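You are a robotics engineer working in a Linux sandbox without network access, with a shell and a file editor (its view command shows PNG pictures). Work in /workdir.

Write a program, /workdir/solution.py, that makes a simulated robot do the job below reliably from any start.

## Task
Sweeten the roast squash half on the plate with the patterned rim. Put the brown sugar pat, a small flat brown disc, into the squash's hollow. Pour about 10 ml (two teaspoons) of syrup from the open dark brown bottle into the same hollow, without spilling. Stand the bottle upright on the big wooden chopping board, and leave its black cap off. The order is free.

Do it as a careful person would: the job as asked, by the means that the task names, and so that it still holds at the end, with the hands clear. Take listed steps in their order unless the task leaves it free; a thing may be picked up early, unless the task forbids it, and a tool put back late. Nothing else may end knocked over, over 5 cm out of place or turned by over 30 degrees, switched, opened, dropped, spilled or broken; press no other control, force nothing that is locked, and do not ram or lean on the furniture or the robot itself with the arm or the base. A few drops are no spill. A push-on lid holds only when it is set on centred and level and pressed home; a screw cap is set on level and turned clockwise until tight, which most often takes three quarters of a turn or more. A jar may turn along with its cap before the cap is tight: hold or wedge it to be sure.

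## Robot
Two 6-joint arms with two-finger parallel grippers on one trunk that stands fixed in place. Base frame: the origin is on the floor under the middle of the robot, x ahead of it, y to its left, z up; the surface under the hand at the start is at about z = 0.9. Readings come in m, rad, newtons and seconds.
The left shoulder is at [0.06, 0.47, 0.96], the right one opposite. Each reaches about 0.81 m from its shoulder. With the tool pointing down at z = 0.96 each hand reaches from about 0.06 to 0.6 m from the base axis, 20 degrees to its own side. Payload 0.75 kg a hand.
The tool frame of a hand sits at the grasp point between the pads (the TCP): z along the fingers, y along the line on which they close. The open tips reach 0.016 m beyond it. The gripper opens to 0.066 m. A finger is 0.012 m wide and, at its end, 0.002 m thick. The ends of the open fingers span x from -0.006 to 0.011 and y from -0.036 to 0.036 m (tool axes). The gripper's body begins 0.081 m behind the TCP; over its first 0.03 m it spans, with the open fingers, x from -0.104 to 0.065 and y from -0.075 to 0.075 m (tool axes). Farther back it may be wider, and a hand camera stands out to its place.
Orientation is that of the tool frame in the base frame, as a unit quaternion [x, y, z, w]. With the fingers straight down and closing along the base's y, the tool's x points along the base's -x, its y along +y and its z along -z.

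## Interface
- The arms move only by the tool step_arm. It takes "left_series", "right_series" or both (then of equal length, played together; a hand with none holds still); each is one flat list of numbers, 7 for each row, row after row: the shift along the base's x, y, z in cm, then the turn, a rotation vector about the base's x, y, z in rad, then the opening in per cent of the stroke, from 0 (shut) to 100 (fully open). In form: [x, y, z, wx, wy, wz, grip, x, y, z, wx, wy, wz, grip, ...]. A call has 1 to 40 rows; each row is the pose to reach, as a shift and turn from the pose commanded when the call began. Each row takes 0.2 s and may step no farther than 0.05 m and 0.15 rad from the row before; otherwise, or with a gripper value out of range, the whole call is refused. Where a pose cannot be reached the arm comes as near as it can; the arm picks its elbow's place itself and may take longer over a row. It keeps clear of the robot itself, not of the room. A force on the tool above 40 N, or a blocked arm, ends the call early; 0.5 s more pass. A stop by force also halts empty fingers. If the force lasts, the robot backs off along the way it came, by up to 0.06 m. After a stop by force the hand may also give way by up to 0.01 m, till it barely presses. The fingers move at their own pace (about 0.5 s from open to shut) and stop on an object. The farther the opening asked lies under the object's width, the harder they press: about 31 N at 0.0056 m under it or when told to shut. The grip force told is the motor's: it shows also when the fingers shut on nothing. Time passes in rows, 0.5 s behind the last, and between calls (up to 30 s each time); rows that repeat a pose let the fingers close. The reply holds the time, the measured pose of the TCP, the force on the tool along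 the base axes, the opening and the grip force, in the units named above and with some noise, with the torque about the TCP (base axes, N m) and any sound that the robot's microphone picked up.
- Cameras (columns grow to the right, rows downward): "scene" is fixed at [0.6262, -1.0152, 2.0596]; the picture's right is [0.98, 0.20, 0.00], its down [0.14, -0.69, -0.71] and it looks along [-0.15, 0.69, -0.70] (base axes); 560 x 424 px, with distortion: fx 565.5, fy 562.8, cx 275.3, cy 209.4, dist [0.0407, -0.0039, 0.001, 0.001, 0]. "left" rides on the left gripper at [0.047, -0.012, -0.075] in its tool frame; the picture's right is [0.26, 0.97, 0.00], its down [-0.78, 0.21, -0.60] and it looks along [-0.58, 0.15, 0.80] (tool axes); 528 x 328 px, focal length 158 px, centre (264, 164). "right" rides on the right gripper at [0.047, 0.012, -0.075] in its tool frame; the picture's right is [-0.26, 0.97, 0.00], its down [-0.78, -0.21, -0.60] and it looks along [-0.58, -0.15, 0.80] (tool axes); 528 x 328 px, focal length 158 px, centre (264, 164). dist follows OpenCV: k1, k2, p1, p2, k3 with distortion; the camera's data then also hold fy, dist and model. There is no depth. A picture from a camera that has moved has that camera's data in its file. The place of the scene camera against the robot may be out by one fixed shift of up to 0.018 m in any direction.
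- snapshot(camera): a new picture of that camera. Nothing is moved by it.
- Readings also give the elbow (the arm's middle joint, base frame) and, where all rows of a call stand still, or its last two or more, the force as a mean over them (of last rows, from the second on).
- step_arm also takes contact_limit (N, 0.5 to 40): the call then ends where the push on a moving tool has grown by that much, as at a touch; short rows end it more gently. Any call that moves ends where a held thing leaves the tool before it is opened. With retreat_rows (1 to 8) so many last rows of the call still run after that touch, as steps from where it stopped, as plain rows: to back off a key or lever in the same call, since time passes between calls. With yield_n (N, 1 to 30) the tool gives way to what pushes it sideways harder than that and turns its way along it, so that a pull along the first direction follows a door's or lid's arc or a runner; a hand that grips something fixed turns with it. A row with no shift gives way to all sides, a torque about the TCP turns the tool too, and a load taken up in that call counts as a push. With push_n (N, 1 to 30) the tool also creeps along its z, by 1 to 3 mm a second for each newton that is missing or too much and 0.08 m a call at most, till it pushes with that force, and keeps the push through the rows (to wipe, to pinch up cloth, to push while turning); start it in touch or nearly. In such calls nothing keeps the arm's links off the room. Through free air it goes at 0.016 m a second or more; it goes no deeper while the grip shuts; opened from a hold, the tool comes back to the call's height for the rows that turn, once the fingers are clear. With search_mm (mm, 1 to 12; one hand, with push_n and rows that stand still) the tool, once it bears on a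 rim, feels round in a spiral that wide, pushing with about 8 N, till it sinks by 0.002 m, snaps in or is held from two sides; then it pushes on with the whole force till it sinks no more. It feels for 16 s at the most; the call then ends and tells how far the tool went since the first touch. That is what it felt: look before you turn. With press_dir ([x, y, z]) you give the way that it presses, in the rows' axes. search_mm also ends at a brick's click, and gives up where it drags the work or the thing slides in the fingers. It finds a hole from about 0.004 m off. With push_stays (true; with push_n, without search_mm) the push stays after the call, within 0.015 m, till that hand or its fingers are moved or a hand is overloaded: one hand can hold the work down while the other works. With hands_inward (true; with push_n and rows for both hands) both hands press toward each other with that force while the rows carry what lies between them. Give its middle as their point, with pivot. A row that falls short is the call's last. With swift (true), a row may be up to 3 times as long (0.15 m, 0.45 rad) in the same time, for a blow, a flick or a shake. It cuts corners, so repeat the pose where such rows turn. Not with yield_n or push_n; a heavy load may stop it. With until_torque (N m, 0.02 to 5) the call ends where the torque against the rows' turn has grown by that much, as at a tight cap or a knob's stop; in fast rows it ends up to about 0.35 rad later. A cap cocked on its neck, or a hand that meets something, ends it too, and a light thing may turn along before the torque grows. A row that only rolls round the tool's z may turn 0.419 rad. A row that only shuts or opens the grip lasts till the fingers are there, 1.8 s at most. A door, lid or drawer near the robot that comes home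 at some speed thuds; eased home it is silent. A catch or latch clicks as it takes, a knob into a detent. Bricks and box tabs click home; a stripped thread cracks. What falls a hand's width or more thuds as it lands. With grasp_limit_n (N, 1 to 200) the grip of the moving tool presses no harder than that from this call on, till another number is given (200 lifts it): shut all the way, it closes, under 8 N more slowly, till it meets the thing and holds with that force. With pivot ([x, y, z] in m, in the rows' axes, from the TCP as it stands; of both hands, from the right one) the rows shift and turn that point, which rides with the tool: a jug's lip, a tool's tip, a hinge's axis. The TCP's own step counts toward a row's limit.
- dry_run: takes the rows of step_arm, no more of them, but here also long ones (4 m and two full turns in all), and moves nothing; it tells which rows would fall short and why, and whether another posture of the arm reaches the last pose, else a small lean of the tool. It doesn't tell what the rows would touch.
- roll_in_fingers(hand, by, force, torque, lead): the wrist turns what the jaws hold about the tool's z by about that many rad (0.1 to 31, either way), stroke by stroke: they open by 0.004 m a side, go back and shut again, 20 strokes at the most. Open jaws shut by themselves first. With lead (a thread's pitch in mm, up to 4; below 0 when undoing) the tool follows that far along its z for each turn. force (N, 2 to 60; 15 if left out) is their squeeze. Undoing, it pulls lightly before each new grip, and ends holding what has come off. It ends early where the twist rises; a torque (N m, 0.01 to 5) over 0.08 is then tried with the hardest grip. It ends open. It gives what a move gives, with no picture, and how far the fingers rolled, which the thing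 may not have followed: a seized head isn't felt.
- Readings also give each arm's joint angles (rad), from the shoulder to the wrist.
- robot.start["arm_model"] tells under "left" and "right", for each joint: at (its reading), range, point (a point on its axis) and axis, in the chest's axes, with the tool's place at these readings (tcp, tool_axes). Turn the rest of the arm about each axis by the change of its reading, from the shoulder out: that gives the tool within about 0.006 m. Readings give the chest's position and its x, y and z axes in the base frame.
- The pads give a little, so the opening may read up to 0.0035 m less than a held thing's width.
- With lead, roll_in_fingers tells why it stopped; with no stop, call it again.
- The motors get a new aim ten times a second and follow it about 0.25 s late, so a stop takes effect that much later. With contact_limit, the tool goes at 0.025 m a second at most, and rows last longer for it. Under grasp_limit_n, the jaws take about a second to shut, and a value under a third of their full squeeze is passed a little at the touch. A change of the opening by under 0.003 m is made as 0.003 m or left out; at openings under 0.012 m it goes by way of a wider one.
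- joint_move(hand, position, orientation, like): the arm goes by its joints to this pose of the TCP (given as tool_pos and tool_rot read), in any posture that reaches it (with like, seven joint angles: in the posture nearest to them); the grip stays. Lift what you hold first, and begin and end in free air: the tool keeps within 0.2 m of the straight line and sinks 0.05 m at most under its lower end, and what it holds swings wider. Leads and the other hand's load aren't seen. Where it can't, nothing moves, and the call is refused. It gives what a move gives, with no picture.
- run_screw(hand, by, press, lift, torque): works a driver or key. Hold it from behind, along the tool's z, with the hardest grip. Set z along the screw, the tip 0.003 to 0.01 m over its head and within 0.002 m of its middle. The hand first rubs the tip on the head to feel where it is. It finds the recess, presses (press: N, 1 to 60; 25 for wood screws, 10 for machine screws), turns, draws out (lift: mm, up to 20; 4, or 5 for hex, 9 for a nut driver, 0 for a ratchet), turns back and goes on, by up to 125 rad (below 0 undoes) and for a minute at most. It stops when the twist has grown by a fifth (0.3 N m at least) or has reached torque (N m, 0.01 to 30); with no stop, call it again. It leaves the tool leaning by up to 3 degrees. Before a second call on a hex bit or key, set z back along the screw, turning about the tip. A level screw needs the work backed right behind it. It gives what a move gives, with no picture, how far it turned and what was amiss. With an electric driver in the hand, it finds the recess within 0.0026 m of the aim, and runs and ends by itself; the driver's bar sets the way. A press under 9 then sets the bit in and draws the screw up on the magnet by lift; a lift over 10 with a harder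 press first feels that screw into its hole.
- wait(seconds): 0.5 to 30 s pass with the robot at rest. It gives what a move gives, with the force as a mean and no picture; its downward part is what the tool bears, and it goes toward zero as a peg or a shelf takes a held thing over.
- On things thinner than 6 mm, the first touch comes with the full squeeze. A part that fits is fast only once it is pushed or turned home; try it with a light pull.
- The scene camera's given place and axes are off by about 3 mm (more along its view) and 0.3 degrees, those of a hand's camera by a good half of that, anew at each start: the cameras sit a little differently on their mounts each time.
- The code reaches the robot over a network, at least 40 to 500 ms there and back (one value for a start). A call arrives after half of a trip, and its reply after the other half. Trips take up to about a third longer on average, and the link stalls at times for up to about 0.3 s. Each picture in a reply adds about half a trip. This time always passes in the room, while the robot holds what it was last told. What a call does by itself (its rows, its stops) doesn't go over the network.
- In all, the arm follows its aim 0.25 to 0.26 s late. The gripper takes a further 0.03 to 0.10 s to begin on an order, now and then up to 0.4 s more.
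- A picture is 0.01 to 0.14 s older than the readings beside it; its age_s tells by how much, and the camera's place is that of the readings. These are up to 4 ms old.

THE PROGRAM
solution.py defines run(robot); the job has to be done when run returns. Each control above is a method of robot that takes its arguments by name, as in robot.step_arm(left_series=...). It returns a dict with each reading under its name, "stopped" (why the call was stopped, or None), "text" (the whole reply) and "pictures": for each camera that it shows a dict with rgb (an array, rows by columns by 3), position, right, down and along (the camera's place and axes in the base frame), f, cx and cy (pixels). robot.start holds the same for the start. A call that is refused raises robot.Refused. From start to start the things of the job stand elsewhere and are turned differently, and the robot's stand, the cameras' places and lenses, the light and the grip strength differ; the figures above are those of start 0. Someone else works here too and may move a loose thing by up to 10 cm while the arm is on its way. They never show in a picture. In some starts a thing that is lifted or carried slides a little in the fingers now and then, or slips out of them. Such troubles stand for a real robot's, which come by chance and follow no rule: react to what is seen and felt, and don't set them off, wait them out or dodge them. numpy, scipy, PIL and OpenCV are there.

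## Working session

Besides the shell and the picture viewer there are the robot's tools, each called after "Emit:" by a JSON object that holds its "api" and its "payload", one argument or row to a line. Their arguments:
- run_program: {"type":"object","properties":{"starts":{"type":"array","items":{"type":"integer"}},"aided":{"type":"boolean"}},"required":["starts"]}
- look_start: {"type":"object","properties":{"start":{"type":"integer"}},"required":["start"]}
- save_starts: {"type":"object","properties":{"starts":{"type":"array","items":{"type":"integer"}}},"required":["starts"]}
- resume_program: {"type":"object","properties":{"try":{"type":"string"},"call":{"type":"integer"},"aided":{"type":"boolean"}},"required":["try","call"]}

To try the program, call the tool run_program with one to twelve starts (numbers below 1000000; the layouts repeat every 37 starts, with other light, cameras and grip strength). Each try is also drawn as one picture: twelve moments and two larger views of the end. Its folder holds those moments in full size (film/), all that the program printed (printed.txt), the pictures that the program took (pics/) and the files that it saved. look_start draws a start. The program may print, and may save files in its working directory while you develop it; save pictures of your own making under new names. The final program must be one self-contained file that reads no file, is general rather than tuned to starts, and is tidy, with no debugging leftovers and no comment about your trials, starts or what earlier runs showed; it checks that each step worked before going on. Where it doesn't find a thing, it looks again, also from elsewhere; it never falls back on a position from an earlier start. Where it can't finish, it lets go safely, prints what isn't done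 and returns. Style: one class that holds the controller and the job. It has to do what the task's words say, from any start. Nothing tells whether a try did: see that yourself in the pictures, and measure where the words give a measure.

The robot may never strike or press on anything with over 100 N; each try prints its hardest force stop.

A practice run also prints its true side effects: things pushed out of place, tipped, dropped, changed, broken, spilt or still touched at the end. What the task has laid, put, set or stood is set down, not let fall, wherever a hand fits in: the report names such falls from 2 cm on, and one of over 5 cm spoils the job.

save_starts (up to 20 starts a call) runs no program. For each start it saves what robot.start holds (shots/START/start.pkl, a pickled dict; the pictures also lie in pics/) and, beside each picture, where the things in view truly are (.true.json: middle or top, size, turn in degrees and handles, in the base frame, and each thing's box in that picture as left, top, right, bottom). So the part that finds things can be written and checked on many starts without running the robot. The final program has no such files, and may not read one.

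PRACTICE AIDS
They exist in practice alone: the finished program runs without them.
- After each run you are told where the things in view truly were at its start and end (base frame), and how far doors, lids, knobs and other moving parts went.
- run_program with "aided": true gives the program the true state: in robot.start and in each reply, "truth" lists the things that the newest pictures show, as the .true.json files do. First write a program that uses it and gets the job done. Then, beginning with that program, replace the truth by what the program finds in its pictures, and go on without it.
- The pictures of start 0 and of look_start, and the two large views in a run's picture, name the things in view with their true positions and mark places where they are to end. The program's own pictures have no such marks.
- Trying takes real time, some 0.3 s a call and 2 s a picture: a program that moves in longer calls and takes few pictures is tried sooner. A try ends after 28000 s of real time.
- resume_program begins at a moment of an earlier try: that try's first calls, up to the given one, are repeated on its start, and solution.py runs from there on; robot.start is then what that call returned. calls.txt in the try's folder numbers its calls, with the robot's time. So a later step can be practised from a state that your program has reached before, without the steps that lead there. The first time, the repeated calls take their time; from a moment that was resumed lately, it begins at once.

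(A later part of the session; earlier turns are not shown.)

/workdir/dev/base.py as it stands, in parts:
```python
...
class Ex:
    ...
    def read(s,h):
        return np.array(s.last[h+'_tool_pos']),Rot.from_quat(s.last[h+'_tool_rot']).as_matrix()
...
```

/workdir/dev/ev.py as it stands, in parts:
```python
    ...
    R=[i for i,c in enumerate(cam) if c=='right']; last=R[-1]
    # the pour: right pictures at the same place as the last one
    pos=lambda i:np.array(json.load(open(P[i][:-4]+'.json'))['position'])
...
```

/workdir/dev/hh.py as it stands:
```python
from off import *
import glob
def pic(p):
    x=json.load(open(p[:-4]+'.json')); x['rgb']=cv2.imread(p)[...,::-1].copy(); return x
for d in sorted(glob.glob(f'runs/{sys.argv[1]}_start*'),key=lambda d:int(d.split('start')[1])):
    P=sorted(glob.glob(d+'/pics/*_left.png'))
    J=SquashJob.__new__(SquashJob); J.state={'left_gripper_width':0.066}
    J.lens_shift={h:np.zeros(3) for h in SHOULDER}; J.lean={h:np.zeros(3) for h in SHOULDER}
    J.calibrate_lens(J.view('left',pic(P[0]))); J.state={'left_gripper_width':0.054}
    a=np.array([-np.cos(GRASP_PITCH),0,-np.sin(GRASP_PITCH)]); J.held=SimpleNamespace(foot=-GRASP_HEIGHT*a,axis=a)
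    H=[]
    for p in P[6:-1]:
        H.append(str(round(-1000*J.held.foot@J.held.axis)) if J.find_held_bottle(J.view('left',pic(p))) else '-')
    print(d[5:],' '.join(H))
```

View /workdir/dev/m0.png

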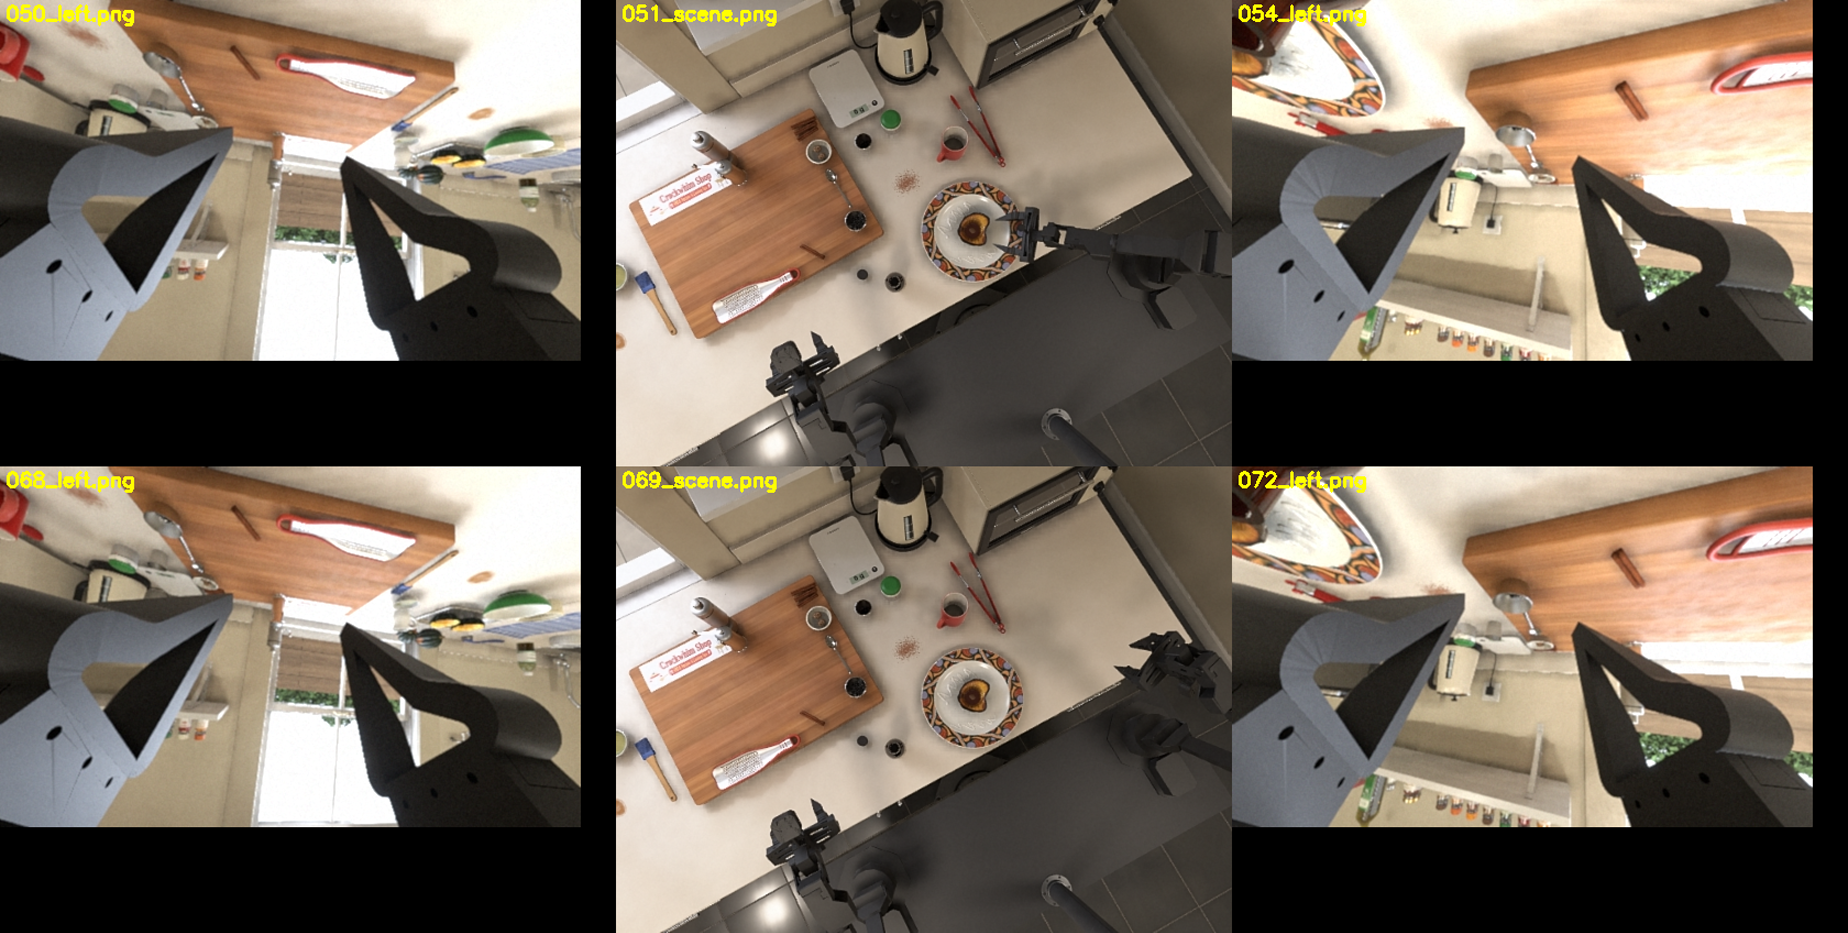

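Emit:
{"api": "save_starts", "payload": {
  "starts": [20,21,22,23,24,25,26,27,28,29,30,31,32,33,34,35,36]
}}

```text
shots/20: start.pkl, pics/000_scene.true.json, pics/000_right.true.json, pics/000_left.true.json
shots/21: start.pkl, pics/000_scene.true.json, pics/000_right.true.json, pics/000_left.true.json
shots/22: start.pkl, pics/000_scene.true.json, pics/000_right.true.json, pics/000_left.true.json
shots/23: start.pkl, pics/000_scene.true.json, pics/000_right.true.json, pics/000_left.true.json
shots/24: start.pkl, pics/000_scene.true.json, pics/000_right.true.json, pics/000_left.true.json
shots/25: start.pkl, pics/000_scene.true.json, pics/000_right.true.json, pics/000_left.true.json
shots/26: start.pkl, pics/000_scene.true.json, pics/000_right.true.json, pics/000_left.true.json
shots/27: start.pkl, pics/000_scene.true.json, pics/000_right.true.json, pics/000_left.true.json
shots/28: start.pkl, pics/000_scene.true.json, pics/000_right.true.json, pics/000_left.true.json
shots/29: start.pkl, pics/000_scene.true.json, pics/000_right.true.json, pics/000_left.true.json
shots/30: start.pkl, pics/000_scene.true.json, pics/000_right.true.json, pics/000_left.true.json
shots/31: start.pkl, pics/000_scene.true.json, pics/000_right.true.json, pics/000_left.true.json
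shots/32: start.pkl, pics/000_scene.true.json, pics/000_right.true.json, pics/000_left.true.json
shots/33: start.pkl, pics/000_scene.true.json, pics/000_right.true.json, pics/000_left.true.json
shots/34: start.pkl, pics/000_scene.true.json, pics/000_right.true.json, pics/000_left.true.json
shots/35: start.pkl, pics/000_scene.true.json, pics/000_right.true.json, pics/000_left.true.json
shots/36: start.pkl, pics/000_scene.true.json, pics/000_right.true.json, pics/000_left.true.json
```

```bash
cd /workdir && python3 - <<'EOF'
s=open('dev/ev.py').read()
s=s.replace("    # the pour:","    if 'Not done' in open(d+'/printed.txt').read(): print(d[5:],open(d+'/printed.txt').read()); continue\n    # the pour:")
open('dev/ev.py','w').write(s)
EOF
python3 dev/ev.py 064; python3 dev/hh.py 064 | cut -c1-130; ls shots | tr '\n' ' '
```

```text
064_start999 '' True dry 3.9 ml: 2.1 4.0 6.0 7.7 9.9 9.9
064_start1002 '' True dry 3.6 ml: 0.7 2.4 4.5 6.4 9.2 9.2
064_start1004 '' True dry 3.7 ml: 1.7 3.2 5.8 8.2 10.1 10.0
064_start1010 '' True dry 3.9 ml: 0.5 2.2 4.0 6.2 8.2 9.8 10.0
064_start1011 '' True dry 3.8 ml: 1.4 3.4 5.4 7.4 10.0 10.0
064_start1014 '' True dry 3.7 ml: 1.8 3.5 5.6 7.8 9.7 9.7
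064_start1019 '' True dry 3.7 ml: 2.6 4.4 6.4 8.4 10.1 10.1
064_start1022 '' True dry 3.6 ml: 2.3 4.5 6.3 8.8 8.8
064_start1023 '' True dry 3.6 ml: 0.6 2.5 4.7 6.7 8.8 10.1 10.1
064_start1026 '' True dry 3.8 ml: 0.9 3.2 5.3 7.1 9.4 9.6
064_start1031 '' True dry 3.7 ml: 1.5 3.0 4.9 7.0 9.6 9.5
064_start1035 Not done: the syrup is not poured (the bottle was lost from sight).
Not done: the bottle does not stand on the board (the bottle was lost from sight).

064_start999 62 62 62 62 62 62 62 62 62 62 62 62 62 62 62 62 62 62 62 62 62 62 62
064_start1002 61 62 62 62 63 63 64 64 64 64 64 64 64 64 64 64 64 64 64 64 64 70 70
064_start1004 61 62 62 62 62 62 62 62 62 62 62 62 62 62 62 62 62 62 62 62 62 62 62 62
064_start1010 60 61 61 61 61 61 62 62 62 62 62 63 63 63 63 63 63 63 63 63 63 63 63
064_start1011 62 62 64 63 63 63 63 63 63 63 63 63 63 63 63 63 63 63 63 63 63 65 67
064_start1014 62 62 62 62 62 62 62 62 62 62 62 62 62 62 62 62 62 62 62 62 62 62 62 62
064_start1019 61 61 61 62 62 62 62 62 62 62 62 62 62 62 62 62 62 62 62 62 62 62 62 62 62
064_start1022 62 60 61 61 61 61 61 61 61 61 61 61 61 61 61 61 61 61 61 61 61 61 61
064_start1023 61 62 62 62 62 62 62 62 62 62 62 62 62 62 62 62 62 62 62 62 62 62 62 62
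064_start1026 61 62 67 66 72 72 72 76 76 76 76 76 76 76 76 76 76 76 76 76 84 84
064_start1031 61 62 61 61 61 62 62 62 62 62 62 62 62 62 62 62 62 62 62 62 62 63 63
064_start1035 - - - - - - - -
0 1 10 11 12 13 14 15 16 17 18 19 2 20 21 22 23 24 25 26 27 28 29 3 30 31 32 33 34 35 36 4 5 6 7 8 9 
```

```bash
cd /workdir; ls; ls dev; wc -l dev/core.py solution.py
```

```text
dev
pics
runs
shots
solution.py
start0
b1.py
b2.py
base.py
bm.py
botcal.py
bs.py
bs2.py
bs3.py
cal_label.py
cal_off.py
cal_scale.py
core.py
core_v1.py
core_v10.py
core_v2.py
core_v3.py
core_v4.py
core_v5.py
core_v6.py
core_v7.py
core_v8.py
core_v9.py
dbg.py
dn.py
e1.py
e2.py
e3.py
e30.py
e31.py
e32.py
e33.py
e34.py
e35.py
e36.py
e37.py
e38.py
e39.py
e4.py
e40.py
e41.py
e42.py
e43.py
e44.py
e5.py
e6.py
ed.py
ends.py
ev.py
exp1.py
exp2.py
exp3.py
exp4.py
exp5.py
exp6.py
exp7.py
fb.py
final.py
fing.py
fingcal.py
full.py
h1.py
hb.py
hb2.py
held.pkl
held1.py
held2.py
held_mid.pkl
held_new.pkl
held_old.pkl
hh.py
hs0.py
hs1.py
hs2.py
jump.py
kin.py
last.py
m0.png
m1.png
m2.png
m3.png
maps.pkl
mk.py
mkheld.py
mont.py
mv.py
off.py
pa.py
pat1.py
pat2.py
pert.py
platecal.py
pool1.py
pool2.py
pourlib.py
pre.pkl
pt.py
pv.py
pz.py
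q1.py
q2.py
rp.py
rq.py
seq.py
show.py
sl.py
slip.py
solution_v9.py
st.py
t1.py
t2.py
t3.py
t5.py
tab.py
th.py
th2.py
tv.py
views.pkl
vis.py
x1.py
x2.py
x3.py
x4.py
x5.py
x6.py
x7.py
x8.py
zoom.py
  1141 dev/core.py
  1118 solution.py
  2259 total
```

```bash
cd /workdir; sed -n 1,420p dev/core.py
```

```text
"""Sweeten a roast squash half: lay the sugar pat in its hollow, pour syrup on it, stand the bottle on the board."""
from contextlib import suppress
from types import SimpleNamespace

import cv2
import numpy as np
from scipy.spatial.transform import Rotation

UP = np.array([0.0, 0.0, 1.0])
DEG = np.pi / 180

# The robot (metres; tool frame where it concerns a hand).
SHOULDER = {"left": np.array([0.06, 0.47, 0.96]), "right": np.array([0.06, -0.47, 0.96])}
LENS_PLACE = {"left": np.array([0.047, -0.0124, -0.0755]), "right": np.array([0.047, 0.0124, -0.0755])}
LENS_AXES = {
    "left": np.array([[0.2555, 0.9668, 0], [-0.7763, 0.205, -0.596], [-0.5762, 0.1525, 0.803]]),
    "right": np.array([[-0.2555, 0.9668, 0], [-0.7763, -0.205, -0.596], [-0.5762, -0.1525, 0.803]]),
}
WRIST_REACH, HAND_LENGTH = 0.585, 0.2
PARK = {"left": np.array([0.35, 0.47, 1.2, 43 * DEG, 0, 0]),
        "right": np.array([0.3, -0.4, 1.13, 65 * DEG, 170 * DEG, 0])}
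LOOKOUTS = ((0.32, 15 * DEG), (0.32, 50 * DEG), (0.44, 30 * DEG), (0.44, 60 * DEG))  # reach, bearing toward the middle
STROKE = 0.066
TIP = np.array([0.004, 0.0, 0.016])
PAD = np.array([0.004, 0.0, 0.012])  # where the fingers meet a flat thing
# Finger shapes as (x, distance outward from the pad, z): two convex pieces, and the edges that the camera sees.
FINGER_PIECES = (
    np.array([[0, 0, 16.5], [9, 0, 16.5], [9, 2, 16.5], [0, 2, 16.5], [-14, 0, -55], [18, 0, -60],
              [14, 26, -30], [-8, 26, -30]]) / 1000,
    np.array([[14, 24, -28], [-12, 24, -28], [15, 38, -32], [-14, 40, -32], [17, 43, -60], [-20, 45, -55],
              [-20, 0, -55], [18, 0, -70], [-30, 45, -80], [-30, 0, -80]]) / 1000,
)
FINGER_EDGES = np.array([[[8.4, 4.1, 13.7], [12.7, 12.5, -6.8]], [[6.8, 0, 15.7], [2.2, 0, 15.7]],
                         [[-2.0, 0, 12.2], [-15.9, 3.8, -26.4]]]) / 1000

# The things (metres; heights from what each stands on).
COUNTER = 0.9
PLATE_BAND = ((0.1146, 0.0177), (0.1498, 0.026))  # radius and height of the pattern's inner and outer border
PLATE_PROFILE = np.array([[80, 7], [115, 18], [150, 26], [153, 26], [156, 0]]) / 1000  # radius, height
BOTTLE_PROFILE = np.array([[0, 27.8], [88, 27.8], [100, 26.2], [110, 23.3], [120, 18.6], [130, 13.4],
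                           [135, 12.5], [150, 12.5]]) / 1000  # height, radius
BOTTLE_HEIGHT, NECK = BOTTLE_PROFILE[-1]
LABEL, LABEL_RADIUS = (0.0283, 0.0837), 0.0284
STRIPES = (0.0318, 0.0341, 0.0779, 0.0802)  # the borders of the label's two dark stripes
GRASP_HEIGHT, GRASP_PITCH = 0.062, 28 * DEG  # the camera under the hand then clears what lies on the board
PAT_RADIUS, PAT_HEIGHT = 0.0098, 0.009
HOLLOW_FLOOR = 0.019
GLAZE_RADIUS, GLAZE_LEVEL = 0.0225, 0.024  # the glossy film that the hollow holds from roasting
HOLLOW_FLARE = 0.85  # growth of the hollow's radius with height
BOARD_TOP = 0.038
CARRY_HEIGHT = COUNTER + BOARD_TOP + 0.052  # of the bottle's foot
POUR_HEIGHT = 0.122  # of the hand over the hollow's floor; the gripper's rail then clears the squash
POUR_PITCH, POUR_SIDE = 4 * DEG, 15 * DEG
FIRST_TILT, LAST_TILT = 70 * DEG, 106 * DEG
DIP = np.array([-12, -8, -4, 0, 0, 0, -4, -8, -12]) * DEG  # row by row, from its deepest tilt
DOSE, LEAST_DOSE = 10.0, 8.7  # ml
MAP_STEP = 0.004


class Unfinished(Exception):
    """A step of the job could not be done."""


class SquashJob:
    def __init__(self, robot):
        self.robot = robot
        self.state = robot.start
        self.grip = {hand: 100.0 for hand in SHOULDER}
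        self.command = {hand: self.pose(hand) for hand in SHOULDER}
        self.lens_shift = {hand: np.zeros(3) for hand in SHOULDER}
        self.lean = {hand: np.zeros(3) for hand in SHOULDER}  # true minus read turn, about the arm's own axes
        self.plate = self.hollow = None
        self.survey = None  # the left camera's view of the board
        self.held = None  # the bottle's foot and axis in the left tool frame
        self.origin = {}  # where each hand took what it holds
        self.dose = 0.0  # ml poured so far

    # ------------------------------------------------------------------ geometry

    @staticmethod
    def unit(v):
        return v / np.maximum(np.linalg.norm(v, axis=-1, keepdims=True), 1e-12)

    @staticmethod
    def turn(vector):
        return Rotation.from_rotvec(vector).as_matrix()

    @classmethod
    def outward(cls, hand, point):
        """The level direction from the hand's shoulder to the point."""
        return cls.unit((point[:3] - SHOULDER[hand]) * [1, 1, 0])

    @classmethod
    def bearing(cls, hand, point):
        """The arm's own axes at this point: outward, to the left and up."""
        out = cls.outward(hand, point)
        return np.column_stack([out, np.cross(UP, out), UP])

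    @staticmethod
    def posed(point, pitch=0.0, roll=0.0, side=0.0):
        """A hand's pose, or a change of it: the fingers pitch down, and turn aside out of the arm's upright plane."""
        return np.r_[point, pitch, roll, side]

    @classmethod
    def axes(cls, hand, pose):
        turn = Rotation.from_euler("YXZ", [np.pi / 2 + pose[3], -pose[5], pose[4]])
        return cls.bearing(hand, pose) @ turn.as_matrix()

    @classmethod
    def pose_of(cls, hand, place, axes):
        pitch, side, roll = Rotation.from_matrix(cls.bearing(hand, place).T @ axes).as_euler("YXZ")
        return cls.posed(place, (pitch + np.pi / 2) % (2 * np.pi) - np.pi, roll, -side)

    def true_axes(self, hand, pose):
        return self.turn(self.bearing(hand, pose) @ self.lean[hand]) @ self.axes(hand, pose)

    @classmethod
    def steepest(cls, hand, point, limit):
        """The steepest pitch up to the limit at which the hand reaches the point with some bend left in the elbow."""
        for pitch in np.arange(limit, 0, -DEG):
            wrist = point - HAND_LENGTH * (cls.outward(hand, point) * np.cos(pitch) - UP * np.sin(pitch))
            if np.linalg.norm(wrist - SHOULDER[hand]) < WRIST_REACH:
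                break
        return pitch

    # ------------------------------------------------------------------ motion

    def pose(self, hand):
        """The pose that the motors read."""
        axes = Rotation.from_quat(self.state[hand + "_tool_rot"]).as_matrix()
        return self.pose_of(hand, np.array(self.state[hand + "_tool_pos"]), axes)

    def miss(self, hand, goal):
        """What the command must gain to bring the read pose to the goal.

        The turn aside is only commanded: a nearly straight wrist would whirl to correct it."""
        return np.r_[(goal - self.pose(hand))[:5], goal[5] - self.command[hand][5]]

    def swing(self, hand, pose):
        """Go through free air by the joints; this also makes the commanded pose exactly known."""
        quaternion = Rotation.from_matrix(self.axes(hand, pose)).as_quat()
        self.state = self.robot.joint_move(hand=hand, position=pose[:3].tolist(), orientation=quaternion.tolist())
        self.command[hand] = self.pose(hand) if self.state["stopped"] else np.array(pose)

    def play(self, hand, poses, **options):
        """Command these poses, one a row. Returns why the arm stopped, or None."""
        for first in range(0, len(poses), 40):
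            start = self.command[hand]
            back = self.axes(hand, start).T
            rows = []
            for pose in poses[first:first + 40]:
                turn = Rotation.from_matrix(self.axes(hand, pose) @ back).as_rotvec()
                rows += np.r_[(pose[:3] - start[:3]) * 100, turn, self.grip[hand]].tolist()
            self.state = self.robot.step_arm(**{hand + "_series": rows}, **options)
            self.command[hand] = np.array(pose)
            if self.state["stopped"]:
                self.command[hand] = self.pose(hand)
                return self.state["stopped"]
        return None

    def path(self, hand, start, goal, speed, spin=0.5):
        """Rows from start to goal that ease in and out; speed in m/s, spin in rad/s."""
        step = goal - start
        swept = np.linalg.norm(self.outward(hand, goal) - self.outward(hand, start)) * 1.3
        seconds = max(np.linalg.norm(step[:3]) / speed, (np.linalg.norm(step[3:5]) + abs(step[5]) + swept) / spin)
        count = int(seconds * 1.3 / 0.2) + 1
        share = np.arange(1, count + 1) / count
        return list(start + np.outer(share - 0.3 * np.sin(2 * np.pi * share) / (2 * np.pi), step))

    def move(self, hand, goal, speed=0.15, spin=0.5, within=0.004, tries=4):
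        """Bring the read pose to the goal; the soft joints' error is taken out in a few more calls."""
        start = self.command[hand]
        stopped = self.play(hand, self.path(hand, start, start + self.miss(hand, goal), speed, spin))
        for _ in range(tries):
            miss = self.miss(hand, goal)
            if stopped or np.linalg.norm(miss * [1, 1, 1, 0.1, 0.1, 0]) < within:
                break
            stopped = self.nudge(hand, np.clip(0.8 * miss, -0.02, 0.02))
        if stopped:
            self.nudge(hand, self.posed(0.02 * UP), 4)  # a stop leaves the hand lower than it was meant to be
            raise Unfinished(stopped)

    def nudge(self, hand, step, rows=1, **options):
        """Change the commanded pose by this step, evenly over some rows. Returns why the arm stopped, or None."""
        return self.play(hand, [self.command[hand] + step * (row + 1) / rows for row in range(rows)], **options)

    def shift(self, hand, back, up, speed=0.06):
        """Move the hand toward its shoulder and upward."""
        pose = np.r_[self.pose(hand)[:5], self.command[hand][5]]
        self.move(hand, pose + self.posed(up * UP - back * self.outward(hand, pose)), speed, within=0.01, tries=3)

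    def swivel(self, hand, angle):
        """Turn the hand to the left about the upright through its wrist, which stays in place."""
        axes = self.axes(hand, self.command[hand])
        wrist = self.command[hand][:3] - HAND_LENGTH * axes[:, 2]
        turned = self.turn(np.outer(np.linspace(0, angle, 13)[1:], UP)) @ axes
        self.play(hand, [self.pose_of(hand, wrist + HAND_LENGTH * step[:, 2], step) for step in turned])

    def touch_down(self, hand, goal):
        """Lower the hand till it, or its load, bears on something. Returns whether that is at about the goal's height.

        The joints' friction also halts the hand at times, so a touch is a halt that lasts or that takes more force."""
        height, idle, friction = self.pose(hand)[2], 0, max(self.state[hand + "_force"][2], 8)
        while height > goal[2] - 0.016 and idle < 0.045:
            near = height < goal[2] + 0.016
            step = self.miss(hand, goal) * (0 if near and idle else 0.5)
            step[2] = -0.003 if near else -0.007
            before = self.pose(hand)[2]
            self.nudge(hand, step, 2)
            now, force, idle = self.pose(hand)[2], self.state[hand + "_force"][2], idle - step[2]
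            self.note("down", self.pose(hand) - goal, idle, self.state[hand + "_force"], friction)
            if now < height - 0.002:
                height, idle, friction = now, 0, friction if near else max(friction, force)
            elif force > friction + 6 or (near and idle > 0.01 and now > before - 0.001):
                return near
        return False

    def set_grip(self, hand, width, **options):
        self.grip[hand] = float(np.clip(100 * width / STROKE, 0, 100))
        self.play(hand, [self.command[hand]] * 3, **options)

    # ------------------------------------------------------------------ cameras

    def view(self, name, picture):
        """A picture with its camera's pose; for a hand also the tool's pose and where the fingers hide the room."""
        u, _, v = np.linalg.svd(np.array([picture["right"], picture["down"], picture["along"]]))
        view = SimpleNamespace(
            name=name, rgb=np.asarray(picture["rgb"], np.float32), eye=np.array(picture["position"], float), axes=u @ v,
            focal=np.array([picture["f"], picture.get("fy", picture["f"])]), dist=picture.get("dist"),
            centre=np.array([picture["cx"], picture["cy"]]) - 0.5, clear=np.ones(picture["rgb"].shape[:2], np.uint8))
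        if name == "scene":
            return view
        view.tool = view.axes.T @ LENS_AXES[name]
        view.tcp = view.eye - view.tool @ LENS_PLACE[name]
        view.eye += view.tool @ self.lens_shift[name]
        for side in (-1, 1):
            for piece in FINGER_PIECES:
                points = (piece + [0, self.state[name + "_gripper_width"] / 2, 0]) * [1, side, 1]
                self.hide(view, view.tcp + points @ view.tool.T, 5)
        view.lean = np.zeros(3)
        self.tip_view(view)
        return view

    def look(self, name):
        return self.view(name, self.robot.snapshot(camera=name)["pictures"][name])

    def tip_view(self, view):
        """Turn a hand's view about its TCP to the lean now known for that hand."""
        turn = self.turn(self.bearing(view.name, view.tcp) @ (self.lean[view.name] - view.lean))
        view.lean = self.lean[view.name]
        view.eye = view.tcp + turn @ (view.eye - view.tcp)
        view.axes = view.axes @ turn.T
        view.tool = turn @ view.tool

    def hide(self, view, points, margin):
        """Leave the outline of these points, and some pixels round it, out of all searches."""
        hull = cv2.convexHull(np.clip(self.project(view, points), -5000, 5000).astype(np.int32))
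        cv2.fillPoly(view.clear, [hull], 0)
        cv2.polylines(view.clear, [hull], True, 0, 2 * margin + 1)

    @staticmethod
    def unmasked(view):
        """The same view with nothing left out, for the fingers themselves and for what stands before them."""
        return SimpleNamespace(**{**vars(view), "clear": np.ones_like(view.clear)})

    @staticmethod
    def project(view, points):
        local = (points - view.eye) @ view.axes.T
        flat = local[..., :2] / np.maximum(local[..., 2:], 1e-3)
        if view.dist is not None:
            k1, k2, p1, p2, k3 = view.dist
            x, y = flat[..., 0], flat[..., 1]
            r = np.minimum(x * x + y * y, 2)
            gain = 1 + r * (k1 + r * (k2 + r * k3))
            flat = np.stack([x * gain + 2 * p1 * x * y + p2 * (r + 2 * x * x),
                             y * gain + p1 * (r + 2 * y * y) + 2 * p2 * x * y], -1)
        return flat * view.focal + view.centre

    @staticmethod
    def sample(image, pixels, smooth=True):
        """Image values at an array of pixels (rows by columns by 2); zero outside."""
        pixels = np.clip(pixels, -10, 2000).astype(np.float32)
        mode = cv2.INTER_LINEAR if smooth else cv2.INTER_NEAREST
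        return np.concatenate([cv2.remap(image, pixels[i:i + 30000], None, mode) for i in range(0, len(pixels), 30000)])

    @staticmethod
    def blur(image, sigma):
        return cv2.GaussianBlur(image, (0, 0), sigma)

    @staticmethod
    def grid(centre, spans, step):
        ticks = [np.arange(-round(span / step), round(span / step) + 1) * step for span in spans]
        return centre + np.stack(np.meshgrid(*ticks), -1).reshape(-1, 3)

    def overhead(self, view, centre, span, step):
        """A level square as the view shows it: its points, their colours, and whether each is in sight."""
        points = self.grid(centre, (span, span, 0), step)
        points = points.reshape(2 * round(span / step) + 1, -1, 3)
        pixels = self.project(view, points)
        return points, self.sample(view.rgb, pixels), self.sample(view.clear, pixels, False) > 0

    @staticmethod
    def ground(tones):
        """The usual tone of the paler of these points."""
        return np.median(tones[tones[:, 1] >= np.percentile(tones[:, 1], 55)], 0)

    # ------------------------------------------------------------------ fitting outlines to pictures
    # An outline is a set of points on a thing's edges, each with the normal of the plane through the eye and the
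    # edge. The normal points to the brighter side.

    def edge_pixels(self, view, outline):
        points, normals = outline
        return self.project(view, points), self.unit(normals @ view.axes[:2].T)

    def contrast(self, view, shade, outline, gap):
        """For each of many outlines: how much brighter the picture is on the side that should be, point by point."""
        pixels, across = self.edge_pixels(view, outline)
        sides = [pixels + gap * across, pixels - gap * across]
        bright, dark = (self.sample(shade, side) for side in sides)
        seen = self.sample(view.clear, sides[0], False) & self.sample(view.clear, sides[1], False)
        return (bright - dark) / (bright + dark + 20) * seen, seen

    def nearest_edges(self, view, shade, outline, reach):
        """Where each point's edge really lies, within reach pixels; and whether there is one."""
        pixels, across = self.edge_pixels(view, outline)
        steps = np.arange(-reach - 1.5, reach + 1.6, 0.5)
        lines = pixels[:, None] + steps[:, None] * across[:, None]
        values = self.sample(self.blur(shade, 0.5 + reach / 10), lines)
        rise, steps = values[:, 4:] - values[:, :-4], steps[2:-2]
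        best = np.argmax((rise * np.exp(-0.3 * (steps / reach) ** 2))[:, 1:-1], 1) + 1
        a, b, c = (rise[np.arange(len(best)), best + k] for k in (-1, 0, 1))
        offset = steps[best] + 0.5 * np.clip(0.5 * (a - c) / np.minimum(a - 2 * b + c, -1e-6), -1, 1)
        seen = self.sample(view.clear, lines, False).all(1)
        return pixels + offset[:, None] * across, across, seen, seen & (b > 10)

    def align(self, view, shade, model, spread, reaches):
        """Find the numbers, near zero by the given spread, for which model(numbers) lies on the picture's edges.

        Returns them with the share of the visible points that have an edge, and the number of such points."""
        spread = np.array(spread)
        numbers = np.zeros(len(spread))
        for reach in reaches:
            targets, across, seen, found = self.nearest_edges(view, shade, model(numbers), reach)

            def misses(trial):
                return ((self.project(view, model(trial)[0]) - targets) * across).sum(1)

            for _ in range(4):
                miss = misses(numbers)
                slopes = np.column_stack([(misses(numbers + 0.01 * step) - miss) / 0.01 for step in np.diag(spread)])
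                weighted = slopes.T * found / (1 + (3 * miss / reach) ** 2) / reach
                numbers = numbers - spread * np.linalg.solve(weighted @ slopes + np.eye(len(spread)),
                                                             weighted @ miss + numbers / spread)
        slack = np.maximum(0.0009 * view.focal[0] / np.linalg.norm(model(numbers)[0] - view.eye, axis=1), 1)
        hits = np.sum(found & (np.abs(misses(numbers)) < slack))
        return numbers, hits / max(seen.sum(), 1), hits

    def fit_round(self, view, shade, outline_of, foot, axis, shift, tilt, reaches):
        """Fit a round thing's place and axis, trusting the guess by shift (m) and tilt (rad)."""
        first = self.unit(np.cross(axis, view.axes[0] + 0.3 * view.axes[2]))
        sideways = np.array([first, np.cross(axis, first)])

        def placed(numbers):
            return foot + numbers[:3], self.unit(axis + numbers[3:] @ sideways)

        numbers, share, hits = self.align(view, shade, lambda n: outline_of(view.eye, *placed(n)),
                                          np.r_[np.ones(3) * shift, tilt, tilt], reaches)
        foot, axis = placed(numbers)
        return SimpleNamespace(foot=foot, axis=axis, share=share, hits=hits)

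    def circle_outline(self, eye, centre, axis, radius, count, sign):
        """A circle that is brighter outside (sign 1) or inside (sign -1)."""
        first = self.unit(np.cross(axis, [1.0, 0, 0]))
        angles = np.arange(count)[:, None] * 2 * np.pi / count
        radial = np.cos(angles) * first + np.sin(angles) * np.cross(axis, first)
        points = centre[..., None, :] + radius * radial
        return points, sign * np.cross(points - eye, np.cross(axis, radial))

    def plate_outline(self, eye, foot, axis, count=120):
        rings = [self.circle_outline(eye, foot + height * axis, axis, radius, count, sign)
                 for (radius, height), sign in zip(PLATE_BAND, (-1, 1))]
        return tuple(np.concatenate(part, -2) for part in zip(*rings))

    def bottle_outline(self, eye, foot, axis, count=16):
        """The label's lower and upper border, the mouth's rim, and both flanks of the dark glass."""
        arc = np.linspace(-0.85, 0.85, count)
        flank = np.r_[np.linspace(0.007, 0.023, count // 3), np.linspace(0.09, 0.146, count)]
        heights = np.r_[np.repeat(LABEL, count), np.full(count // 2, BOTTLE_HEIGHT), flank, flank]
        round_by = np.r_[arc, arc, arc[::2], np.ones(len(flank)), -np.ones(len(flank))]
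        ring = np.r_[np.ones(count), -np.ones(count), np.ones(count // 2), np.zeros(2 * len(flank))]
        return self.bottle_edges(eye, foot, axis, heights, np.interp(heights, *BOTTLE_PROFILE.T), round_by, ring)

    def label_outline(self, eye, foot, axis, count=16):
        """The label from close by: borders, stripes and flanks. Flanks count both ways, as the room may be darker."""
        arc, flank = np.linspace(-0.85, 0.85, count), np.linspace(STRIPES[1] + 0.002, STRIPES[2] - 0.002, count)
        heights = np.r_[np.repeat([LABEL[0], *STRIPES, LABEL[1]], count), np.tile(flank, 4)]
        round_by = np.r_[np.tile(arc, 6), np.repeat([1, -1, 1, -1], count)]
        ring = np.repeat([1, -1] * 3 + [0] * 4, count)
        points, normals = self.bottle_edges(eye, foot, axis, heights, np.full(len(ring), LABEL_RADIUS), round_by, ring)
        return points, normals * np.repeat([1] * 8 + [-1] * 2, count)[:, None]

    @staticmethod
    def bottle_edges(eye, foot, axis, heights, radii, round_by, ring):
        """An outline on the bottle; round_by runs from its front (0) to a flank (1, -1).

        A point lies on a ring that is brighter above (ring 1) or below (-1), or on a flank (0)."""
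        slopes = (np.interp(heights + 0.002, *BOTTLE_PROFILE.T) - np.interp(heights - 0.002, *BOTTLE_PROFILE.T)) / 0.004
        to_eye = eye - foot
        above = (to_eye @ axis)[..., None]
        distance = np.linalg.norm(to_eye - above * axis, axis=-1, keepdims=True) + 1e-6
        front = ((to_eye - above * axis) / distance)[..., None, :]
        angles = round_by * np.arccos(np.clip((radii + slopes * (above - heights)) / distance, -1, 1))
        angles = angles + np.pi * ((heights == BOTTLE_HEIGHT) & (above > BOTTLE_HEIGHT))
        radial = np.cos(angles)[..., None] * front + np.sin(angles)[..., None] * np.cross(axis, front)
        points = foot[..., None, :] + heights[:, None] * axis + radii[:, None] * radial
        planes = np.cross(points - eye, np.cross(axis, radial))
        planes *= (np.sign(planes @ axis) * ring)[..., None]
        return points, np.where(ring[:, None] == 0, radial - slopes[:, None] * axis, planes)

    # ------------------------------------------------------------------ finding things
```

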